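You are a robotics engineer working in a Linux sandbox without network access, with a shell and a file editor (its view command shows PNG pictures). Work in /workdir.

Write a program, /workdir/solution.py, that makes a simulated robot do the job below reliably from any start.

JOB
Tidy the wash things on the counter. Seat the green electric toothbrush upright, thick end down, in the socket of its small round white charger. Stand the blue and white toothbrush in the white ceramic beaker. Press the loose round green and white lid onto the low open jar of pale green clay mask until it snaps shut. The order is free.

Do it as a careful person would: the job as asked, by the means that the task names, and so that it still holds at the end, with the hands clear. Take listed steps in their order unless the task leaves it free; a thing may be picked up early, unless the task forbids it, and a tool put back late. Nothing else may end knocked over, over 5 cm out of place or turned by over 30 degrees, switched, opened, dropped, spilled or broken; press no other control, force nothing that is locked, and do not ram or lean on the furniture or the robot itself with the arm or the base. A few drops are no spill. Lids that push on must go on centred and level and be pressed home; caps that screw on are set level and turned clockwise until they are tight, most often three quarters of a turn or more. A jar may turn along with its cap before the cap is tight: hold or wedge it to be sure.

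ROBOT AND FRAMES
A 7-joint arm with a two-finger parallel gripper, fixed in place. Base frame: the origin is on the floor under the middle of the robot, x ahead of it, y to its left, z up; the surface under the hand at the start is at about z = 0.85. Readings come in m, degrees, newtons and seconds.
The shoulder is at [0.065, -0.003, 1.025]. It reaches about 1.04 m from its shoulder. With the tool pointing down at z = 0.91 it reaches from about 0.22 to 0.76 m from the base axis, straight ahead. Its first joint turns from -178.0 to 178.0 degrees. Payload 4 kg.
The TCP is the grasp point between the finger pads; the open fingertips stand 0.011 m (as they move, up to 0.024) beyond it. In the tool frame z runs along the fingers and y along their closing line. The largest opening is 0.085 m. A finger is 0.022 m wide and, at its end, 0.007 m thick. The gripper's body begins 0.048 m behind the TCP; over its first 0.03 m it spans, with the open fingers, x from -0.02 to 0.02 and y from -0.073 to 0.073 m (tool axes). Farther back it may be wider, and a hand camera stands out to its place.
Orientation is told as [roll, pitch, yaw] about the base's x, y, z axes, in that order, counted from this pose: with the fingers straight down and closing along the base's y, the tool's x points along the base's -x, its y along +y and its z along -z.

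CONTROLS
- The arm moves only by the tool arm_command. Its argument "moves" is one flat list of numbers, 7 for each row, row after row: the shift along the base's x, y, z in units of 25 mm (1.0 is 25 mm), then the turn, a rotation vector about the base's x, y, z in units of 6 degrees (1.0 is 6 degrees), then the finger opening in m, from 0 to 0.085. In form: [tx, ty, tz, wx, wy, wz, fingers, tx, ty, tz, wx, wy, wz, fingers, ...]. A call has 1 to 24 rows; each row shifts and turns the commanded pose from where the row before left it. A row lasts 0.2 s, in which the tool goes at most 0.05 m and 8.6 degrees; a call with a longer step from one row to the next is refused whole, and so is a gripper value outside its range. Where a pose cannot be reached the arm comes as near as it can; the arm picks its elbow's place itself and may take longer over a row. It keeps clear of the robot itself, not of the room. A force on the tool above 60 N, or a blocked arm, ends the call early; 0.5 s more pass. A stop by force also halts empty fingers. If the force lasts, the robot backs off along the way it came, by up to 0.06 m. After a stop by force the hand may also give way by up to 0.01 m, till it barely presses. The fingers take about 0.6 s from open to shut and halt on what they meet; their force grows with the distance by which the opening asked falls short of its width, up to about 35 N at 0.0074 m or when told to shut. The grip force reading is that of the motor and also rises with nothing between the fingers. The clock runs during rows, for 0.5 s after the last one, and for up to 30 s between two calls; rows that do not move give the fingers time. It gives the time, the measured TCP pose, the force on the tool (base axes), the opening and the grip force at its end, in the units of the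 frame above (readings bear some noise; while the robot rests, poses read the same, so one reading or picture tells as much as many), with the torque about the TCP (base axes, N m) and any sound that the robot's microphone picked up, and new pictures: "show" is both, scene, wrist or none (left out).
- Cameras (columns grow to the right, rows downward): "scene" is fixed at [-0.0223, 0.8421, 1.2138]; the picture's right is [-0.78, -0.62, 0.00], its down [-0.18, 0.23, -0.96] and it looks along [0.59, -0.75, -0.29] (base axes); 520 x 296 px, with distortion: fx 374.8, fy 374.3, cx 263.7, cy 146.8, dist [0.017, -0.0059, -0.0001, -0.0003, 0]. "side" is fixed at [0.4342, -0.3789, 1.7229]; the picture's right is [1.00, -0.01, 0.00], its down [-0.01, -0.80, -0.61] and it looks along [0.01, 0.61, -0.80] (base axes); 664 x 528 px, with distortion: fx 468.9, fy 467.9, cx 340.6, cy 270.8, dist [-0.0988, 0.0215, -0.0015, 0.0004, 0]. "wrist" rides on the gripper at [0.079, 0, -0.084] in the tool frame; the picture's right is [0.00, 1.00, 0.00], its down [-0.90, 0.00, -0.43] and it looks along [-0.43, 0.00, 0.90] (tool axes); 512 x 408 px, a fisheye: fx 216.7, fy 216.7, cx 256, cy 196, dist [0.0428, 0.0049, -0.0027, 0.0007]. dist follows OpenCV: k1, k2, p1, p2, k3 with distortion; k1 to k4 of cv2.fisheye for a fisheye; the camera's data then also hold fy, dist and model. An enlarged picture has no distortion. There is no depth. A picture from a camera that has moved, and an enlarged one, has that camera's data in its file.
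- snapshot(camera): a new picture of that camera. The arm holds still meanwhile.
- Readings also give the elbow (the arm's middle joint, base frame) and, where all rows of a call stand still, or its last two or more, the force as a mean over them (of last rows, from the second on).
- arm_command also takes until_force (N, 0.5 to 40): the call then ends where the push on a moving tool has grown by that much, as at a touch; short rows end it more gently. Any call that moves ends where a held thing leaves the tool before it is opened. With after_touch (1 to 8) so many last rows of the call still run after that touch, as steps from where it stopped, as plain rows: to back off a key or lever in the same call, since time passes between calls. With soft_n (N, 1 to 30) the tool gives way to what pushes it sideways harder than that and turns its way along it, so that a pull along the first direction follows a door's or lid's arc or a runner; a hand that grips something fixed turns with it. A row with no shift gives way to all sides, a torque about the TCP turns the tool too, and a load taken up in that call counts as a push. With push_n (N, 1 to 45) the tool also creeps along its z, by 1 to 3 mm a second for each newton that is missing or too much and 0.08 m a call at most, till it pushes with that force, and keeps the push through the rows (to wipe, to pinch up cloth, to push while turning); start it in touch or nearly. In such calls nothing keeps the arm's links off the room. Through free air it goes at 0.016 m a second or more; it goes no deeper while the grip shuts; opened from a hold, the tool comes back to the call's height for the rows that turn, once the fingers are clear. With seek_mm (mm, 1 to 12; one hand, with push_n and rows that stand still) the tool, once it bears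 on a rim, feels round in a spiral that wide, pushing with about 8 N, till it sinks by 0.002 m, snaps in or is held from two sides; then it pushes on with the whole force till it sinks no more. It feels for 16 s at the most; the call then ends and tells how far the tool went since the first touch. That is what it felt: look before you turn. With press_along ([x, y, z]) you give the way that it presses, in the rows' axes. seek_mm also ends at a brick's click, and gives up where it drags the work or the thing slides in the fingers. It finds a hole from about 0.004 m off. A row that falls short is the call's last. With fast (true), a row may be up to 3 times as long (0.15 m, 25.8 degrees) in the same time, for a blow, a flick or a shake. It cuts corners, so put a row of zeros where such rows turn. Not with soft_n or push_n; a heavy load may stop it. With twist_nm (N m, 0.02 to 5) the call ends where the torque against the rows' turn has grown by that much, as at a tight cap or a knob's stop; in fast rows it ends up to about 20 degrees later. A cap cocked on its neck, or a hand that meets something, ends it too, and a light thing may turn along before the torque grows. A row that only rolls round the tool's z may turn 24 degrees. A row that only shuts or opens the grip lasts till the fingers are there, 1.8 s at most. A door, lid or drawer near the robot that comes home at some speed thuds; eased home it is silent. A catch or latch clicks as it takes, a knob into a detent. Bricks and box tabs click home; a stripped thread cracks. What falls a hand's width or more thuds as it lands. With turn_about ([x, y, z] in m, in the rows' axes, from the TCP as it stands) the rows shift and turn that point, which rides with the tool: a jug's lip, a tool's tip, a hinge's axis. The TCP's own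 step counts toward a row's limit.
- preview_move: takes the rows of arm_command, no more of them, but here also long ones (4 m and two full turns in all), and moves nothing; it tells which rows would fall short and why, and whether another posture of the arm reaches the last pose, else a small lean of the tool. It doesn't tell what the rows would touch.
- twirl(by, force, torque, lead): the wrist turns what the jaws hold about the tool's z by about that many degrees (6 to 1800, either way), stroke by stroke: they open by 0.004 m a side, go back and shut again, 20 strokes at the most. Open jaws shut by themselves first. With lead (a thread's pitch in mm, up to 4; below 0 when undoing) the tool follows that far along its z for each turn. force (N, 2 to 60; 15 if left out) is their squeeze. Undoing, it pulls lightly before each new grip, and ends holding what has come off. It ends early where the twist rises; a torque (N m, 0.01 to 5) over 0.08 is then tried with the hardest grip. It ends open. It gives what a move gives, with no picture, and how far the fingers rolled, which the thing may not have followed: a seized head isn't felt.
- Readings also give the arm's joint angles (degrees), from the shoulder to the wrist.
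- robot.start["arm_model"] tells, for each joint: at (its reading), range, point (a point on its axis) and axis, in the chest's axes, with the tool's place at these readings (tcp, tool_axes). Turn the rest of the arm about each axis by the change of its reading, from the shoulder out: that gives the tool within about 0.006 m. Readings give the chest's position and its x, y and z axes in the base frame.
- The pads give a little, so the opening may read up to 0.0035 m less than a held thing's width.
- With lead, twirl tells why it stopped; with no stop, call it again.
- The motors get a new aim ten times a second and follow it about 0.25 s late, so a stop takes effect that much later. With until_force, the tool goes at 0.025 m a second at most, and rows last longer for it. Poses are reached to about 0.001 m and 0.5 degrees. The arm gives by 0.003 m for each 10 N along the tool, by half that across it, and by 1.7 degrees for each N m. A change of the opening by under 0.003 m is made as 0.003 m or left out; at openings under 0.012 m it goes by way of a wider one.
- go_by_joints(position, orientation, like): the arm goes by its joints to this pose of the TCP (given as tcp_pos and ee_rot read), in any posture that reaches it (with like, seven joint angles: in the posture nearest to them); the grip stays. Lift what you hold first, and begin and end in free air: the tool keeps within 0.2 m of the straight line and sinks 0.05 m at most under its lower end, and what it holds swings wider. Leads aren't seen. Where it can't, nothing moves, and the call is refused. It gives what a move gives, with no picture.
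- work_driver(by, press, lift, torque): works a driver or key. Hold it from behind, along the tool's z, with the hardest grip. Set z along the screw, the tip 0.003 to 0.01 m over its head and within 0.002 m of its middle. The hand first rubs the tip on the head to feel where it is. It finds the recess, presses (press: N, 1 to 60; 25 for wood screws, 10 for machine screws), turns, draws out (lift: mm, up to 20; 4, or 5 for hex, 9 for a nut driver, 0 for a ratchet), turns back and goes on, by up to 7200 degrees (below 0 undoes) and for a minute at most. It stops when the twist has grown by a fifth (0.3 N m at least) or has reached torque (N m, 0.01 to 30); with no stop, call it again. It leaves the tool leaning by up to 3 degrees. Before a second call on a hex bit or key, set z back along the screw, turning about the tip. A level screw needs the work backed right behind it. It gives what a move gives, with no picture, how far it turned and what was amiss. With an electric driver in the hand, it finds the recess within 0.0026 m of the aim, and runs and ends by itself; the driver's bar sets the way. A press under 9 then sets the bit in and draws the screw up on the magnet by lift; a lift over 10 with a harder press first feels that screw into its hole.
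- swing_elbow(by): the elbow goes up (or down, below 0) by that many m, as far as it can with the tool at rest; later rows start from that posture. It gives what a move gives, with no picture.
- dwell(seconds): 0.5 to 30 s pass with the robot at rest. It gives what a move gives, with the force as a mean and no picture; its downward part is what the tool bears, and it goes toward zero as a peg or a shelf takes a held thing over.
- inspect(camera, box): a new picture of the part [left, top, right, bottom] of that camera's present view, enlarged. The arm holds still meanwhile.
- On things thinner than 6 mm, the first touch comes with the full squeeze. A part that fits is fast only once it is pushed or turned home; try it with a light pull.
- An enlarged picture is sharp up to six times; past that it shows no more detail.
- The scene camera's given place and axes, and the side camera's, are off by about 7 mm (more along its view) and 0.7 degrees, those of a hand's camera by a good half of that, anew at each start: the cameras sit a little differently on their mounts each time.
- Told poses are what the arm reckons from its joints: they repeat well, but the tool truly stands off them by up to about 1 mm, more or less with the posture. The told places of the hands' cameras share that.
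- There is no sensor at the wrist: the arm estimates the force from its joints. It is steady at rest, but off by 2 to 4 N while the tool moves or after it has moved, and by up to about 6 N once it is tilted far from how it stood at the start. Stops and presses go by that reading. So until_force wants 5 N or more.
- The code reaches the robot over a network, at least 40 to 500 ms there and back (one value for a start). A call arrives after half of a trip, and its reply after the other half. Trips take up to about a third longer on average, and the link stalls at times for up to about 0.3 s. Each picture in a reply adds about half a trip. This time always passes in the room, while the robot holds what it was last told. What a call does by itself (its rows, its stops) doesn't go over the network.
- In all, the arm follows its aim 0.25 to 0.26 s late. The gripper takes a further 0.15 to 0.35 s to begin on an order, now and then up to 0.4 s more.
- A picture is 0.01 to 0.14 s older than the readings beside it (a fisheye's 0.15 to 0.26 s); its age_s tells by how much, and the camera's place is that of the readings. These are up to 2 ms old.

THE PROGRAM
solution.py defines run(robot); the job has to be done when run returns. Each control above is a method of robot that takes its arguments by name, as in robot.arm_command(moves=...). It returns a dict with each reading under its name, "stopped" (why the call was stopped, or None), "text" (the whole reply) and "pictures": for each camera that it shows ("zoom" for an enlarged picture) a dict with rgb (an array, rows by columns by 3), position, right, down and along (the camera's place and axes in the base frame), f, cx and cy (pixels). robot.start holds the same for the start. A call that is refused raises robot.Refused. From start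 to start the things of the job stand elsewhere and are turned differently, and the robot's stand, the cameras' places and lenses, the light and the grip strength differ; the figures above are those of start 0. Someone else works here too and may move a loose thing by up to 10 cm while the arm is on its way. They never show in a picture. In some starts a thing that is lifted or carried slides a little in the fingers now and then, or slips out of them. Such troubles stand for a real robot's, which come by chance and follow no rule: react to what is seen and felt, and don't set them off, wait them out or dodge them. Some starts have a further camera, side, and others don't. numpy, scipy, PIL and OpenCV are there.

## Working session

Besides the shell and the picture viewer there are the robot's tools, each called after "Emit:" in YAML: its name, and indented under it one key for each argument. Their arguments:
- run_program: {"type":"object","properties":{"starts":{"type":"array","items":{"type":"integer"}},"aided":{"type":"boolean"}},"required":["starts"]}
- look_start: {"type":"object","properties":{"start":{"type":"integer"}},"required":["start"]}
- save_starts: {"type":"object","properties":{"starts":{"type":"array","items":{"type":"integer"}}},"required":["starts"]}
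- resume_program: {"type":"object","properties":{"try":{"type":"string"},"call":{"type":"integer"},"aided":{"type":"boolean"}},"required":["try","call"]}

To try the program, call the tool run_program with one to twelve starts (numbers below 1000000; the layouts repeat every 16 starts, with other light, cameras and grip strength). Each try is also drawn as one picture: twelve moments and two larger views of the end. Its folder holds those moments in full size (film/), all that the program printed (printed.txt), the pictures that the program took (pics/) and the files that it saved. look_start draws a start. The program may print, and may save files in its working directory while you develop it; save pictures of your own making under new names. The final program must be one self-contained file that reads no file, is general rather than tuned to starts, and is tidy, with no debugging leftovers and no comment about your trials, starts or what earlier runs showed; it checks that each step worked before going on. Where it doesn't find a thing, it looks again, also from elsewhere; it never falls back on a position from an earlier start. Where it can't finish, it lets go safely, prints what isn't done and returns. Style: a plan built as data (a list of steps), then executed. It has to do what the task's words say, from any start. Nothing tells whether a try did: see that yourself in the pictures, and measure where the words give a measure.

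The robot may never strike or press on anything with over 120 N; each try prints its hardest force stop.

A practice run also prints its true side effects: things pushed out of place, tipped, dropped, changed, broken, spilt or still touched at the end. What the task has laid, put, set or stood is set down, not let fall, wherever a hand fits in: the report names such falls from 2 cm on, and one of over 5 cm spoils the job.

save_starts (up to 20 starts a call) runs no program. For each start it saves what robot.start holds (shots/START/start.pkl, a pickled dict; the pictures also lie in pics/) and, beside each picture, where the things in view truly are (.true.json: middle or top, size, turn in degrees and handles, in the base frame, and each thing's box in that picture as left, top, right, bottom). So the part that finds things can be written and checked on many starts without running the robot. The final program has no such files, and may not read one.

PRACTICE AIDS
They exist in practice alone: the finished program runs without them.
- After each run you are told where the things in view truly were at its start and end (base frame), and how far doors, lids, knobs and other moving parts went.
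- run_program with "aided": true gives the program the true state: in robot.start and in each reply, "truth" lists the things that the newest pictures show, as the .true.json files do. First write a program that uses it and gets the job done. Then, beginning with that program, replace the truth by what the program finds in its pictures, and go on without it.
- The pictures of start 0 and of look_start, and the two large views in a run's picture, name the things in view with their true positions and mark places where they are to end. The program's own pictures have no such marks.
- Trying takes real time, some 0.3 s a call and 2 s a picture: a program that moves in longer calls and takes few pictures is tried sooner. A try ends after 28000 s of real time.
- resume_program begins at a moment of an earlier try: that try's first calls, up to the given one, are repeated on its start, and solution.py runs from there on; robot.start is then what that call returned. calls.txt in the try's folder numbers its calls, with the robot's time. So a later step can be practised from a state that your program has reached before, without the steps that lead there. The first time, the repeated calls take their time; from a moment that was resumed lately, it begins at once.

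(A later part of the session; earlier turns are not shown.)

View /workdir/dev/v/a.png

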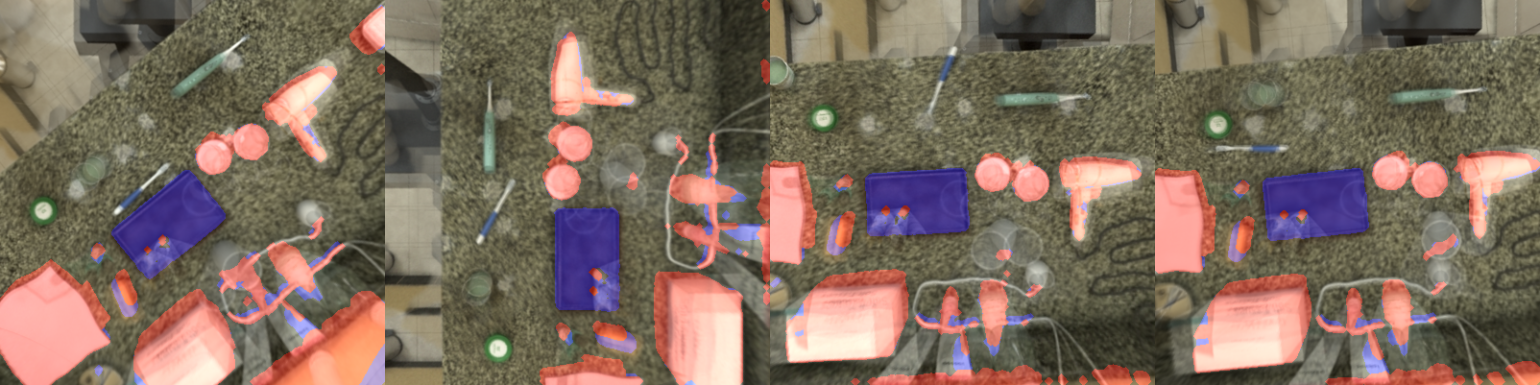

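```bash
cd /workdir/dev && wc -l src/*.py && cat build.sh && cat src/a_head.py src/b_arm.py
```

```text
  152 src/a_head.py
  133 src/b_arm.py
  131 src/c_view.py
   47 src/d_calib.py
  288 src/e_things.py
  190 src/f_job.py
  298 src/g_steps.py
 1239 total
#!/bin/bash
cd /workdir; cat dev/src/*.py > dev/sol.py
if [ "$1" = final ]; then cp dev/sol.py solution.py; elif [ -n "$1" ]; then cat dev/sol.py "$@" > solution.py; fi
"""Tidy the wash things: electric toothbrush into its charger, toothbrush into the beaker, lid onto the jar.

The hand camera surveys the counter, is calibrated on the stone's grain and finds the six things by their
shape and colour. PLAN, at the end of the file, lists the steps; each looks before it acts and checks its result.
Lengths are in metres and angles in degrees; places are in the base frame unless said otherwise.
"""
import itertools
from dataclasses import dataclass

import cv2
import numpy as np
from scipy import ndimage
from scipy.optimize import least_squares
from scipy.spatial.transform import Rotation

UP = np.array([0.0, 0.0, 1.0])
TOOL_DOWN = np.diag([-1.0, 1.0, -1.0])
COUNTER_Z = 0.85


class Setback(Exception):
    """A step did not work; its chore is begun again from a fresh look."""


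# ---------------------------------------------------------------------------------------------- geometry

def unit(v):
    return v / np.linalg.norm(v, axis=-1, keepdims=True)


def heading(angle):
    """The level unit vector at this angle from the base's x."""
    return np.array([np.cos(np.radians(angle)), np.sin(np.radians(angle)), 0.0])


def bearing(v):
    return np.degrees(np.arctan2(v[1], v[0]))


def wrap(angle):
    return (angle + 180.0) % 360.0 - 180.0


def angle_between(a, b):
    return np.degrees(np.arctan2(np.linalg.norm(np.cross(a, b)), np.dot(a, b)))


def turn(vector):
    """The matrix of a rotation vector."""
    return Rotation.from_rotvec(vector, degrees=True).as_matrix()


def turn_vector(matrix):
    return Rotation.from_matrix(matrix).as_rotvec(degrees=True)


def turn_onto(a, b):
    """The rotation vector of the shortest turn that takes direction a to direction b."""
    axis = np.cross(a, b)
    return axis / max(np.linalg.norm(axis), 1e-9) * angle_between(a, b)


def tool_axes(yaw, lean):
    """The tool's axes at this yaw, its fingers leaning from straight down toward the camera's side."""
    return turn(UP * yaw) @ TOOL_DOWN @ turn([0.0, lean, 0.0])


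def apart(a, b):
    """The level distance between two places."""
    return float(np.hypot(a[0] - b[0], a[1] - b[1]))


def at_height(place, z):
    return np.array([place[0], place[1], z])


def across_axis(axis):
    """Two unit vectors square to the axis and to each other."""
    return np.linalg.svd(axis[None])[2][1:]


def circle(centre, axis, radius, count):
    angles = np.linspace(0, 2 * np.pi, count, endpoint=False)
    return centre + radius * np.column_stack([np.cos(angles), np.sin(angles)]) @ across_axis(axis)


class Grid:
    """A level raster round a place; its rows run along the base's x and its columns along y."""

    def __init__(self, centre, half, step):
        self.step = step
        count = np.round(np.broadcast_to(half, 2) / step).astype(int)
        self.origin = np.asarray(centre[:2]) - count * step
        self.shape = tuple(2 * count + 1)
        self.xy = self.origin + step * np.indices(self.shape).transpose(1, 2, 0)

    def points(self, z):
        return np.dstack([self.xy, np.full(self.shape, z)])

    def cell(self, points):
        return (np.asarray(points)[..., :2] - self.origin) / self.step

    def ring(self, inner, outer):
        """A kernel that averages over a ring."""
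        reach = int(outer / self.step) + 1
        radius = self.step * np.hypot(*np.mgrid[-reach:reach + 1, -reach:reach + 1])
        kernel = np.clip(0.5 + np.minimum(radius - inner, outer - radius) / self.step, 0, 1)
        return (kernel / kernel.sum()).astype(np.float32)


# ---------------------------------------------------------------------------------------------- the hand

WIDE = 0.085
FINGER_HALF_WIDTH = 0.011


def fingertip(opening):
    """How far the fingertips stand beyond the TCP; they swing forward as they shut."""
    return 0.024 - 0.93 * (0.057 - np.sqrt(0.057 ** 2 - max(opening / 2 - 0.005, 0) ** 2))


def fingertip_depth(opening, lean):
    """How far the lowest corner of a leaning finger lies under the TCP."""
    lean = np.radians(abs(lean))
    return fingertip(opening) * np.cos(lean) + FINGER_HALF_WIDTH * np.sin(lean)


def gripper_boxes(opening):
    """The gripper as boxes (x, y and z range) in the tool frame, each mirrored in y."""
    pad, tip = opening / 2, fingertip(opening)
    return [((-0.011, 0.011), (pad, pad + 0.008), (tip - 0.012, tip)),
            ((-0.011, 0.011), (pad, pad + 0.014), (tip - 0.040, tip - 0.012)),
            ((-0.018, 0.018), (max(pad - 0.012, 0), pad + 0.032), (tip - 0.062, tip - 0.040)),
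            ((-0.020, 0.020), (0, 0.064 + 0.2 * pad), (-0.098, -0.048))]


WRIST_BOXES = [((-0.036, 0.036), (0, 0.036), (-0.160, -0.098)),     # coupling
               ((-0.042, 0.042), (0, 0.042), (-0.300, -0.160)),     # last link
               ((-0.056, -0.030), (0, 0.016), (-0.117, -0.078)),    # connector
               ((0.062, 0.101), (0, 0.015), (-0.113, -0.078)),      # hand camera
               ((0.036, 0.081), (0, 0.047), (-0.161, -0.138))]      # the arm's own sensor head


def box_points(boxes, spacing):
    parts = []
    for box in boxes:
        ticks = [np.linspace(low, high, int(np.ceil((high - low) / spacing)) + 1) for low, high in box]
        points = np.stack(np.meshgrid(*ticks), -1).reshape(-1, 3)
        parts += [points, points * [1, -1, 1]]
    return np.concatenate(parts)


# ----------------------------------------------------------------------------------------------- the arm

class Arm:
    """Moves the tool along smooth paths and keeps the latest readings."""

    def __init__(self, robot):
        self.robot = robot
        self.opening = WIDE
        self.sounds = []
        self.read(robot.start)
        model = robot.start["arm_model"]
        joints = np.array(model["point"])
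        self.shoulder = at_height(joints[0], joints[1][2]) + robot.start["chest position"]
        self.upper_arm = np.linalg.norm(joints[3] - joints[1])
        self.forearm = np.linalg.norm(joints[5] - joints[3])
        self.hand = np.linalg.norm(model["tcp"] - joints[5])

    def read(self, reply):
        self.place = np.array(reply["tcp_pos"])
        self.axes = Rotation.from_euler("xyz", reply["ee_rot"], degrees=True).as_matrix() @ TOOL_DOWN
        self.width = reply["grip_width"]
        self.force = np.array(reply.get("mean force", reply["force"]))
        self.roll = reply["joint angles"][6]
        self.sounds += [line for line in reply["text"].splitlines() if line.startswith("heard")]
        return reply["stopped"]

    def reach(self, place, along):
        """With the elbow up: the distance from shoulder to wrist, and the forearm's direction."""
        span = place - self.hand * along - self.shoulder
        stretch = np.linalg.norm(span)
        cosine = (self.forearm ** 2 + stretch ** 2 - self.upper_arm ** 2) / (2 * self.forearm * stretch)
        dip = np.degrees(np.arccos(np.clip(cosine, -1, 1)))
        return stretch, turn(unit(np.cross(UP, span)) * dip) @ unit(span)

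    def posture(self, place, axes):
        """With the elbow up: the arm's stretch, the wrist's bend and the last joint's roll."""
        along = axes[:, 2]
        stretch, forearm = self.reach(place, along)
        roll = np.degrees(np.arctan2(forearm @ axes[:, 1], forearm @ axes[:, 0]))
        return stretch, angle_between(forearm, along), roll

    def can_reach(self, place, axes):
        stretch, bend, _ = self.posture(place, axes)
        wrist = place - self.hand * axes[:, 2]
        return (0.28 < stretch < self.upper_arm + self.forearm - 0.004 and 18 < bend < 110
                and apart(wrist, self.shoulder) > 0.2)

    def send(self, rows, **options):
        moves = [float(value) for row in rows for value in (*row, self.opening)]
        return self.read(self.robot.arm_command(moves=moves, **options))

    def rest(self, rows=1, **options):
        return self.send(np.zeros((rows, 6)), **options)

    def grip(self, opening):
        self.opening = opening
        self.rest(2)

    def rows_to(self, poses):
        poses = [(self.place, self.axes), *poses]
        return np.array([[*(b[0] - a[0]) / 0.025, *turn_vector(b[1] @ a[1].T) / 6.0]
                         for a, b in zip(poses, poses[1:])])

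    def follow(self, path, speed=0.2):
        """Follow path(0..1) -> (place, axes), easing in and out of each call."""
        shares = np.linspace(0, 1, 61)
        rows = self.rows_to([path(share) for share in shares[1:]])
        effort = np.maximum(np.linalg.norm(rows[:, :3], axis=1) * 0.025 / (0.2 * speed),
                            np.linalg.norm(rows[:, 3:], axis=1) * 6.0 / 7.5)
        effort = np.r_[0, np.cumsum(effort + 1e-6)]
        calls = int(np.ceil(effort[-1] / 20))
        for call in range(calls):
            count = int(np.ceil(effort[-1] / calls)) + 2
            pace = np.minimum(np.minimum(np.arange(1, count + 1), np.arange(count, 0, -1)), 3)
            marks = np.interp((call + np.cumsum(pace) / pace.sum()) * effort[-1] / calls, effort, shares)
            stopped = self.send([*self.rows_to([path(mark) for mark in marks]), np.zeros(6)])
            if stopped:
                raise Setback(f"a move was cut short ({stopped})")
        place, axes = path(1.0)
        if np.linalg.norm(place - self.place) > 0.006 or np.linalg.norm(turn_vector(axes @ self.axes.T)) > 3:
            raise Setback("the arm did not get where it was sent")

    def line(self, place, axes=None, speed=0.15):
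        start, start_axes = self.place, self.axes
        spin = np.zeros(3) if axes is None else turn_vector(axes @ start_axes.T)
        self.follow(lambda s: (start + s * (place - start), turn(s * spin) @ start_axes), speed)

    def arc(self, place, axes, arch=0.0):
        """A path round the base that arches up and inward, and rolls the wrist the way that misses its end stop."""
        start, end, start_along = self.place - self.shoulder, place - self.shoulder, self.axes[:, 2]
        first = self.roll + wrap(self.posture(self.place, self.axes)[2] - self.roll)
        last = self.posture(place, axes)[2]
        if abs(first + wrap(last - first)) < 185 or abs(wrap(last - first)) < 10:
            last = first + wrap(last - first)
        sweep, tilt = wrap(bearing(end) - bearing(start)), turn_onto(start_along, axes[:, 2])

        def path(s):
            bulge = 4 * s * (1 - s) * arch
            radius = (1 - s) * np.hypot(*start[:2]) + s * np.hypot(*end[:2])
            radius -= bulge * ramp(radius, 0.5, 0.7)
            here = self.shoulder + radius * heading(bearing(start) + s * sweep)
            here[2] += (1 - s) * start[2] + s * end[2] + bulge
            along = turn(s * tilt) @ start_along
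            forearm = self.reach(here, along)[1]
            across = turn(-along * (first + s * (last - first))) @ unit(forearm - (forearm @ along) * along)
            return here, np.column_stack([across, np.cross(along, across), along])

        return path

    def would_pass(self, poses):
        """Ask the robot whether it gets through these poses, clear of itself."""
        moves = [float(value) for row in self.rows_to(poses) for value in (*row, self.opening)]
        try:
            return "would fall short" not in self.robot.preview_move(moves=moves)["text"]
        except self.robot.Refused:
            return False

    def feel(self, shift, force, step=0.003):
        """Creep by this shift; tell whether something stopped the tool on the way."""
        count = int(np.clip(np.ceil(np.linalg.norm(shift) / step), 1, 24))
        return bool(self.send([[*shift / count / 0.025, 0, 0, 0]] * count, until_force=force))

    def unfold(self, place, axes):
        """Take up the plain elbow-up posture at this pose."""
        like = [bearing(place - self.shoulder), 20, 0, 80, 0, 70, self.posture(place, axes)[2]]
        angles = Rotation.from_matrix(axes @ TOOL_DOWN).as_euler("xyz", degrees=True)
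        try:
            self.read(self.robot.go_by_joints(position=place.tolist(), orientation=angles.tolist(),
                                              like=[float(angle) for angle in like]))
        except self.robot.Refused:
            self.follow(self.arc(place, axes))
```

```bash
cd /workdir/dev && cat src/c_view.py src/d_calib.py
```

```text
# ---------------------------------------------------------------------------------------------- pictures

STONE_COLOUR = np.array([100.0, 97.0, 74.0])

# Colours of a balanced picture, by log(red / green), log(blue / green) and the green level.
COLOURS = {
    "green": lambda r, b, g: ramp(r, -0.22, -0.32) * ramp(b, -0.22, -0.32),
    "mint": lambda r, b, g: ramp(r, -0.07, -0.13) * ramp(b - r, -0.16, -0.08) * ramp(b, 0.10, 0.02),
    "blue": lambda r, b, g: ramp(b, 0.06, 0.16) * ramp(b - r, 0.20, 0.34),
    "clay": lambda r, b, g: ramp(r, -0.04, -0.08) * ramp(r, -0.22, -0.16) * ramp(b - r, 0.04, -0.01),
    "white": lambda r, b, g: ramp(b, -0.20, -0.13) * ramp(abs(r), 0.12, 0.08) * ramp(g, 60, 90),
    "brown": lambda r, b, g: ramp(r, 0.08, 0.13) * ramp(g, 110, 90),
    "stone": lambda r, b, g: ramp(abs(r - 0.03), 0.09, 0.06) * ramp(b, -0.12, -0.17) * ramp(g, 190, 160),
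}


def blur(image, sigma):
    return cv2.GaussianBlur(np.asarray(image, np.float32), (0, 0), sigma)


def ramp(values, low, high):
    return np.clip((values - low) / (high - low), 0, 1).astype(np.float32)


def peak(score):
    """The row and column of a map's highest point, to a fraction of a cell."""
    top = np.array(np.unravel_index(score.argmax(), score.shape))
    patch = np.pad(score, 1, mode="reflect")[top[0]:top[0] + 3, top[1]:top[1] + 3]
    return top + [0.5 * (c - a) / max(2 * b - a - c, 1e-9) for a, b, c in (patch[:, 1], patch[1])]


def grain(rgb):
    """How speckled the picture is round each pixel; lone edges do not count."""
    light = np.log(blur(rgb.mean(axis=2), 0.7) + 25.0)
    speckle = np.clip(np.abs(light - blur(light, 2.0)) * 1000, 0, 255).astype(np.uint8)
    return cv2.medianBlur(speckle, 15) / 1000.0


class View:
    """One picture with its camera's geometry."""

    def __init__(self, picture):
        self.rgb = picture["rgb"].astype(np.float32)
        self.told_place = np.array(picture["position"], float)
        told_axes = np.column_stack([picture["right"], picture["down"], picture["along"]])
        self.told_axes = Rotation.from_matrix(told_axes).as_matrix()
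        self.place, self.axes = self.told_place, self.told_axes
        self.focal = np.array([picture["f"], picture.get("fy", picture["f"])])
        self.middle = np.array([picture["cx"], picture["cy"]]) - 0.5
        self.fisheye = picture.get("model") == "fisheye"
        terms = np.array(picture.get("dist", [0, 0]), float)
        self.warp = np.r_[1.0, terms if self.fisheye else terms[:2]][::-1]
        self.clear = np.ones(self.rgb.shape[:2], np.float32)
        self.speckle, self.colours = None, {}
        if self.fisheye:
            rows, columns = np.indices(self.clear.shape)
            self.clear[np.hypot(columns - self.middle[0], rows - self.middle[1]) > 0.49 * self.rgb.shape[1]] = 0

    def remount(self, mount):
        """Correct the told pose by a shift and a rotation vector in the camera's own axes."""
        self.place = self.told_place + self.told_axes @ mount[:3]
        self.axes = self.told_axes @ turn(mount[3:])

    def pixels(self, points):
        local = (points - self.place) @ self.axes
        off = np.hypot(local[..., 0], local[..., 1]) + 1e-12
        angle = np.arctan2(off, local[..., 2])
        plain = angle if self.fisheye else np.tan(np.minimum(angle, 1.4))
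        scale = plain * np.polyval(self.warp, np.minimum(plain, 1.6) ** 2) / off
        return self.middle + self.focal * local[..., :2] * scale[..., None]

    def rays(self, pixels):
        flat = (pixels - self.middle) / self.focal
        plain = bent = np.linalg.norm(flat, axis=-1, keepdims=True) + 1e-12
        for _ in range(6):
            plain = bent / np.polyval(self.warp, plain ** 2)
        angle = plain if self.fisheye else np.arctan(plain)
        return np.concatenate([flat / bent * np.sin(angle), np.cos(angle)], axis=-1) @ self.axes.T

    def on_level(self, pixels, z):
        rays = self.rays(pixels)
        return self.place + rays * (z - self.place[2]) / rays[..., 2:]

    def sample(self, image, points):
        """The image's values where a two-dimensional array of points appears in it."""
        return cv2.remap(image, self.pixels(points).astype(np.float32), None, cv2.INTER_LINEAR)

    def hide(self, points):
        """Mark what lies behind these points as out of sight."""
        for column, row in np.clip(self.pixels(points), -1000, 2000).astype(int):
            cv2.circle(self.clear, (int(column), int(row)), int(0.04 * self.focal[0]), 0, -1)

    def balance(self, wide=None):
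        """Take out brightness and colour cast: by the speckled stone, or to match a wider view from here."""
        if wide is None:
            speckle = grain(self.rgb)
            self.speckle = speckle / np.percentile(speckle[self.clear > 0], 90) * self.clear
            self.rgb *= STONE_COLOUR / np.median(blur(self.rgb, 3.0)[self.speckle > 0.6], axis=0)
        else:
            pixels = np.indices(self.clear.shape).transpose(1, 2, 0)[::4, ::4, ::-1]
            points = self.place + self.rays(pixels)
            shared = wide.sample(wide.clear, points) > 0.99
            if shared.any():
                self.rgb *= wide.sample(wide.rgb, points)[shared].mean(axis=0) / self.rgb[::4, ::4][shared].mean(axis=0)

    def colour(self, name):
        """How well each pixel fits the named colour, from 0 to 1."""
        if name not in self.colours:
            red, green, blue = blur(self.rgb, 1.5 if name == "stone" else 0.8).transpose(2, 0, 1) + 8.0
            self.colours[name] = COLOURS[name](np.log(red / green), np.log(blue / green), green)
        return self.colours[name]


def find_counter(views, z):
    """The direction from the base to the counter and the distance of its front edge."""
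    grid = Grid([0, 0], 0.75, 0.01)
    points = grid.points(z)
    votes = np.zeros(grid.shape)
    for view in views:
        speckle = grain(view.rgb)
        stone = speckle > 0.45 * np.percentile(speckle[view.clear > 0], 90)
        votes += view.sample(np.where(stone, 1, -0.6).astype(np.float32) * view.clear, points)
    votes[np.linalg.norm(grid.xy, axis=2) > 0.75] = 0
    edges = np.arange(0.15, 0.8, 0.01)
    options = []
    for angle in range(-180, 180, 2):
        beyond = np.cumsum(np.histogram(points @ heading(angle), edges, weights=votes)[0][::-1])[::-1]
        options.append((beyond.max(), angle, edges[beyond.argmax()]))
    return max(options)[1:]


def match_grain(views, grid, z, patch=12, slack=10):
    """Pairs of pixels (first view, second view, pixels, pixels) that show the same speck of the counter."""
    points = grid.points(z)
    flats, usable = [], []
    for view in views:
        flat = np.log(view.sample(view.rgb.mean(axis=2), points) + 25.0)
        flats.append(blur(flat, 0.8) - blur(flat, 4.0))
        good = (view.sample(view.speckle, points) > 0.45) & (unit(view.place - points)[..., 2] > 0.6)
        usable.append(cv2.erode(good.astype(np.uint8), np.ones((2 * patch + 3,) * 2, np.uint8)))
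    wide = patch + slack
    spots = np.stack(np.mgrid[wide:grid.shape[0] - wide:patch, wide:grid.shape[1] - wide:patch], -1).reshape(-1, 2)
    matches = []
    for first, second in itertools.combinations(range(len(views)), 2):
        pairs = []
        for row, column in spots[(usable[first] & usable[second])[tuple(spots.T)] > 0]:
            score = cv2.matchTemplate(flats[second][row - wide:row + wide + 1, column - wide:column + wide + 1],
                                      flats[first][row - patch:row + patch + 1, column - patch:column + patch + 1],
                                      cv2.TM_CCOEFF_NORMED)
            if score.max() > 0.7:
                pairs.append([(row, column), (row, column) + peak(score) - slack])
        if len(pairs) >= 8:
            places = np.dstack([grid.origin + grid.step * np.array(pairs), np.full((len(pairs), 2), z)])
            matches.append((first, second, views[first].pixels(places[:, 0]), views[second].pixels(places[:, 1])))
    return matches


def calibrate(views, grid):
    """The hand camera's offset on its mount and the counter's height, from the stone's grain in several views."""
    doubt = np.array([0.004] * 3 + [0.4] * 3 + [0.002])
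    guess = np.zeros(7)

    def misfit(values):
        for view in views:
            view.remount((values * doubt)[:6])
        z = COUNTER_Z + values[6] * doubt[6]
        gaps = [views[a].on_level(in_a, z) - views[b].on_level(in_b, z) for a, b, in_a, in_b in matches]
        gaps = np.concatenate([np.zeros((1, 3)), *gaps])[:, :2].ravel()
        return np.r_[np.tanh(gaps / 0.002) * 30 / np.sqrt(len(gaps)) if settled else gaps / 0.004, values]

    for settled in (False, True):
        matches = match_grain(views, grid, COUNTER_Z + guess[6] * doubt[6])
        guess = least_squares(misfit, guess, loss="soft_l1", diff_step=1e-4).x
        left = misfit(guess)
        note("calib", sum(len(m[2]) for m in matches), guess * doubt * [1e3, 1e3, 1e3, 1, 1, 1, 1e3], "rms mm", np.linalg.norm(left[:-7]) / 30 * 2)  # DEV
    return (guess * doubt)[:6], COUNTER_Z + guess[6] * doubt[6]
```

```bash
cd /workdir/dev && cat src/e_things.py
```

```text
# -------------------------------------------------------------------------------------------- the things

@dataclass
class Pose:
    """A brush's foot and the way to its head, or the middle of a round thing's top and its upward axis."""
    place: np.ndarray
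    axis: np.ndarray

    def at(self, length):
        return self.place + np.multiply.outer(length, self.axis)

    def into(self, place, axes):
        """The same pose, told in the frame of a tool that stands so."""
        return Pose((self.place - place) @ axes, self.axis @ axes)

    def out_of(self, place, axes):
        return Pose(place + axes @ self.place, axes @ self.axis)


def correlate(image, kernel):
    return cv2.filter2D(np.asarray(image, np.float32), -1, np.asarray(kernel, np.float32),
                        borderType=cv2.BORDER_CONSTANT)


def pooled(views, grid, z, measure):
    """The mean of measure(view) over the views, weighted by how well each sees the grid's cells at this height."""
    points = grid.points(z)
    total, weights = 0.0, 0.01
    for view in views:
        steepness = unit(view.place - points)[..., 2]
        weight = blur(view.sample(view.clear, points), 0.008 / grid.step) ** 4 * ramp(steepness, 0.3, 0.9)
        total, weights = total + weight * measure(view), weights + weight
    return total / weights


def outline(view, mask, seeds, contrast):
    """The rays along the edge of the patch of the mask that lies on the seed points, or None."""
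    patches = ndimage.label(ndimage.binary_opening(ndimage.binary_fill_holes(mask), iterations=2))[0]
    under = ndimage.map_coordinates(patches, view.pixels(seeds).T[::-1], order=0)
    if not under.any():
        return None
    patch = patches == np.bincount(under[under > 0]).argmax()
    edge = np.argwhere(patch & ~ndimage.binary_erosion(patch) & ndimage.binary_erosion(view.clear > 0, iterations=4))
    if len(edge) < 60:
        return None
    edge = edge[::len(edge) // 250 + 1]
    outward = -unit(np.stack(np.gradient(blur(patch, 3.0)), -1)[tuple(edge.T)] + 1e-9)
    steps = np.linspace(-4, 4, 33)
    across = edge[:, None] + steps[:, None] * outward[:, None]
    levels = ndimage.map_coordinates(blur(contrast, 1.0), across.transpose(2, 0, 1), order=3)
    steepest = steps[np.gradient(levels, axis=1).argmin(axis=1)]
    return view.rays((edge + steepest[:, None] * outward)[:, ::-1])


def fit_pose(misfit, guess, pivot, bounds):
    """The pose near the guess that fits an outline and the further residuals of bounds(pose), or None."""
    sideways = across_axis(guess.axis)

    def pose_of(values):
        axis = unit(guess.axis + values[3:] * 0.02 @ sideways)
        return Pose(guess.at(pivot) + values[:3] * 0.001 - pivot * axis, axis)

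    def residuals(values, tolerance):
        pose = pose_of(values)
        gaps = misfit(pose) / tolerance
        return np.r_[np.sign(gaps) * np.sqrt(np.log1p(gaps ** 2) * 60 / len(gaps)), bounds(pose)]

    values = np.zeros(5)
    for tolerance in (0.002, 0.0004):
        values = least_squares(residuals, values, args=(tolerance,), max_nfev=40, xtol=1e-4, ftol=1e-4).x
    pose = pose_of(values)
    note("fit", values, "inliers", np.mean(np.abs(misfit(pose)) < 0.001).round(2), "median mm", (np.median(np.abs(misfit(pose))) * 1000).round(2))  # DEV
    return pose if np.mean(np.abs(misfit(pose)) < 0.001) > 0.6 else None


@dataclass(frozen=True)
class Brush:
    """A toothbrush, known by its coloured part; lengths count from its foot."""
    name: str
    colour: str
    profile: tuple      # (length, radius) along the coloured part
    length: float
    height: float       # of its axis, when it lies on the counter

    def find(self, views, grid, counter):
        z = counter + self.height
        coloured, white = (pooled(views, grid, z, lambda view: view.sample(view.colour(name), grid.points(z)))
                           for name in (self.colour, "white"))
        lengths, radii = np.transpose(self.profile)
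        middle = (lengths[0] + lengths[-1]) / 2
        offsets = Grid([0, 0], self.length - middle, grid.step).points(0)
        best = (0.0, None)
        for angle in range(0, 360, 6):
            along, across = offsets @ heading(angle) + middle, np.abs(offsets @ heading(angle + 90))
            outside = np.maximum(across - np.interp(along, lengths, radii), np.abs(along - middle) + lengths[0] - middle)
            body, flank = outside < 0, (outside > 0.003) & (outside < 0.012)
            neck = (along > lengths[-1]) & (along < self.length - 0.02) & (across < 0.003)
            score = (correlate(coloured, body / body.sum() - 1.5 * flank / flank.sum())
                     * (0.6 + 0.4 * correlate(white, neck / neck.sum())))
            if score.max() > best[0]:
                centre = at_height(grid.origin + peak(score) * grid.step, z)
                best = (score.max(), Pose(centre - middle * heading(angle), heading(angle)))
        return best

    def extent(self, pose):
        return (pose.at(np.array(self.profile)[:, 0])[:, None] + 0.025 * np.r_[np.eye(3), -np.eye(3)]).reshape(-1, 3)

    def graze(self, pose, origin, rays):
        """By how much each ray misses the coloured part; below zero where it cuts it."""
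        corners = np.array([(self.profile[0][0], 0), *self.profile, (self.profile[-1][0], 0)])
        normals = unit(np.diff(corners, axis=0))[:, ::-1] * [-1, 1]
        offset = origin - pose.place
        slant, ahead, start = (rays @ pose.axis)[:, None], (rays @ offset)[:, None], offset @ pose.axis
        nearest = (slant * start - ahead) / np.maximum(1 - slant ** 2, 1e-3)
        for span in (0.04, 0.005, 0.0006):
            ranges = nearest + np.linspace(-span, span, 17)
            along = start + ranges * slant
            radial = np.sqrt(np.abs(offset @ offset + 2 * ranges * ahead + ranges ** 2 - along ** 2))
            gaps = (np.dstack([along, radial]) @ normals.T - (corners[1:] * normals).sum(axis=1)).max(axis=2)
            nearest = np.take_along_axis(ranges, gaps.argmin(axis=1)[:, None], axis=1)
        return gaps.min(axis=1)

    def fit(self, view, guess, bounds):
        red, green, blue = view.rgb.transpose(2, 0, 1)
        spine = guess.at(np.linspace(self.profile[0][0], self.profile[-1][0], 15))
        seeds = (spine[:, None] + 0.006 * np.r_[np.eye(3), -np.eye(3)]).reshape(-1, 3)
        rays = outline(view, view.colour(self.colour) > 0.5, seeds, np.maximum(green, blue) - red)
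        if rays is None:
            return None
        return fit_pose(lambda pose: self.graze(pose, view.place, rays), guess, self.length / 3, bounds)

    def measure(self, view, guess):
        """The exact pose of the brush as it lies on the counter."""
        return self.fit(view, guess, lambda pose: (pose.at([0, self.length])[:, 2] - guess.place[2]) / 0.0001)

    def body(self, pose):
        lengths = np.linspace(0, self.length, 40)
        radii = np.interp(lengths, *np.transpose(self.profile))
        return np.concatenate([circle(pose.at(length), pose.axis, radius, 12) for length, radius in zip(lengths, radii)])

    def discs(self, pose):
        """The room that it takes up, as (middle of the top, radius)."""
        return [(at_height(place, place[2] + 0.014), 0.012) for place in pose.at(np.linspace(0.01, self.length - 0.01, 15))]


@dataclass(frozen=True)
class Cup:
    """An upright round thing that is open at the top, known by its bright rim."""
    name: str
    colour: str         # as seen in its mouth
    inner: float
    outer: float
    height: float
    girth: float        # its largest radius

    def rim(self, view, grid, z):
        """For each cell, how well the picture's edges follow a rim that is centred there."""
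        light = blur(np.log(view.sample(view.rgb[..., 2].copy(), grid.points(z)) + 20.0), 0.8)
        slopes = np.gradient(light)
        size = np.sqrt(slopes[0] ** 2 + slopes[1] ** 2 + 0.03 ** 2)
        middle, half = (self.inner + self.outer) / 2, max((self.outer - self.inner) / 2, 1.2 * grid.step)
        score = 0.0
        for radius, sign in ((middle - half, 0.6), (middle + half, -0.4)):
            ring = grid.ring(radius - grid.step / 2, radius + grid.step / 2)
            outward = (np.indices(ring.shape) - len(ring) // 2) * grid.step / radius
            score = score + sign * sum(correlate(slope / size, ring * way) for slope, way in zip(slopes, outward))
        return score

    def find(self, views, grid, counter):
        z = counter + self.height

        def likeness(view):
            mouth = view.colour(self.colour)
            body = view.sample(np.maximum(mouth, view.colour("white")), grid.points(counter + self.height / 2))
            filled = correlate(body, grid.ring(-1, 0.85 * self.girth))
            alone = 1 - correlate(body, grid.ring(self.girth + 0.006, self.girth + 0.016))
            inside = correlate(view.sample(mouth, grid.points(z)), grid.ring(-1, self.inner))
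            return (ramp(self.rim(view, grid, z), 0, 0.7) * ramp(filled, 0.3, 0.9) * ramp(alone, 0.1, 0.4)
                    * ramp(inside, 0.05, 0.4))

        score = pooled(views, grid, z, likeness)
        return score.max(), Pose(at_height(grid.origin + peak(score) * grid.step, z), UP)

    def extent(self, pose):
        return circle(pose.place, pose.axis, self.girth + 0.012, 12)

    def measure(self, view, guess):
        grid = Grid(guess.place, self.outer + 0.010, 0.0004)
        score = self.rim(view, grid, guess.place[2]) * (np.linalg.norm(grid.xy - guess.place[:2], axis=2) < 0.008)
        note("rim", self.name, score.max().round(2))  # DEV
        if score.max() < 0.25:
            return None
        return Pose(at_height(grid.origin + peak(score) * grid.step, guess.place[2]), UP)

    def discs(self, pose):
        return [(pose.place, self.girth)]


@dataclass(frozen=True)
class Lid:
    """A flat green lid, known by its round white label."""
    name: str
    radius: float
    label: float
    height: float

    def find(self, views, grid, counter):
        z = counter + self.height
        green = pooled(views, grid, z, lambda view: view.sample(view.colour("green"), grid.points(z)))
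        score = (correlate(green, grid.ring(self.label + 0.002, self.radius - 0.001))
                 - correlate(green, grid.ring(self.radius + 0.004, self.radius + 0.012))
                 - 0.3 * correlate(green, grid.ring(-1, self.label)))
        return score.max(), Pose(at_height(grid.origin + peak(score) * grid.step, z), UP)

    def extent(self, pose):
        return circle(pose.place, pose.axis, self.radius + 0.015, 12)

    def fit(self, view, guess, bounds):
        green = ndimage.binary_closing(view.colour("green") > 0.3, iterations=2)
        seeds = circle(guess.place, guess.axis, self.label / 2, 12)
        rays = outline(view, ndimage.binary_fill_holes(green) & ~green, seeds, view.rgb[..., 0])
        if rays is None:
            return None

        def misfit(pose):
            hits = view.place + rays * ((pose.place - view.place) @ pose.axis / (rays @ pose.axis))[:, None]
            return np.linalg.norm(hits - pose.place, axis=1) - self.label

        return fit_pose(misfit, guess, 0.0, bounds)

    def measure(self, view, guess):
        """The exact pose of the lid as it lies on the counter."""
        return self.fit(view, guess, lambda pose: np.r_[(pose.place[2] - guess.place[2]) / 0.0001, pose.axis[:2] / 0.002])

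    def body(self, pose):
        return np.concatenate([circle(pose.at(-depth), pose.axis, radius, 36)
                               for depth in (0, self.height) for radius in np.linspace(0, self.radius, 7)])

    def discs(self, pose):
        return [(pose.place, self.radius)]


ELECTRIC = Brush("electric toothbrush", "mint", length=0.228, height=0.014,
                 profile=((0.0, 0.012), (0.003, 0.014), (0.090, 0.0137), (0.144, 0.0114), (0.152, 0.007)))
MANUAL = Brush("blue and white toothbrush", "blue", length=0.190, height=0.005,
               profile=((0.024, 0.0072), (0.045, 0.0075), (0.065, 0.0073), (0.094, 0.0052)))
CHARGER = Cup("charger", "white", inner=0.0175, outer=0.0197, height=0.040, girth=0.029)
BEAKER = Cup("beaker", "white", inner=0.034, outer=0.038, height=0.105, girth=0.038)
JAR = Cup("jar", "clay", inner=0.0307, outer=0.032, height=0.049, girth=0.032)
LID = Lid("lid", radius=0.036, label=0.022, height=0.0095)
THINGS = (ELECTRIC, MANUAL, CHARGER, BEAKER, JAR, LID)


class Clutter:
    """What else stands on the counter: low where it is brown (a tray), otherwise as tall as a glass."""
    LOW, TALL = 0.024, 0.100

    def __init__(self, views, grid, counter, on_counter, poses):
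        def covered(height, hides):
            points = grid.points(counter + height)
            share = pooled(views, grid, counter + height, lambda view: view.sample(hides(view), points))
            return ndimage.binary_opening((blur(share, 1.0) > 0.6) & others, iterations=3)

        def not_stone(view):
            return 1 - view.colour("stone") * ramp(view.speckle, 0.15, 0.3)

        others = on_counter.copy()
        for thing, pose in poses.items():
            for top, radius in thing.discs(pose):
                others &= np.linalg.norm(grid.xy - top[:2], axis=2) > radius + 0.008
        # Glass is all but invisible, so whatever has a pale foot counts as tall.
        tall = (covered(0.045, lambda view: not_stone(view) * (1 - view.colour("brown")))
                | covered(0.0, lambda view: view.colour("white")))
        low = covered(0.01, not_stone)
        self.grid, self.counter = grid, counter
        self.layers = [(height, ndimage.distance_transform_edt(~taken) * grid.step)
                       for height, taken in ((self.LOW, low), (self.TALL, tall))]

    def room(self, points, poses):
        """The least distance from the points to the clutter and to the given things."""
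        cells = self.grid.cell(points).T
        walls = [(ndimage.map_coordinates(distance, cells, order=1, mode="nearest"), self.counter + height)
                 for height, distance in self.layers]
        walls += [(np.linalg.norm(points[:, :2] - top[:2], axis=1) - radius, top[2])
                  for thing, pose in poses.items() for top, radius in thing.discs(pose)]
        return min(np.hypot(np.maximum(side, 0), np.maximum(points[:, 2] - top, 0)).min() for side, top in walls)
```

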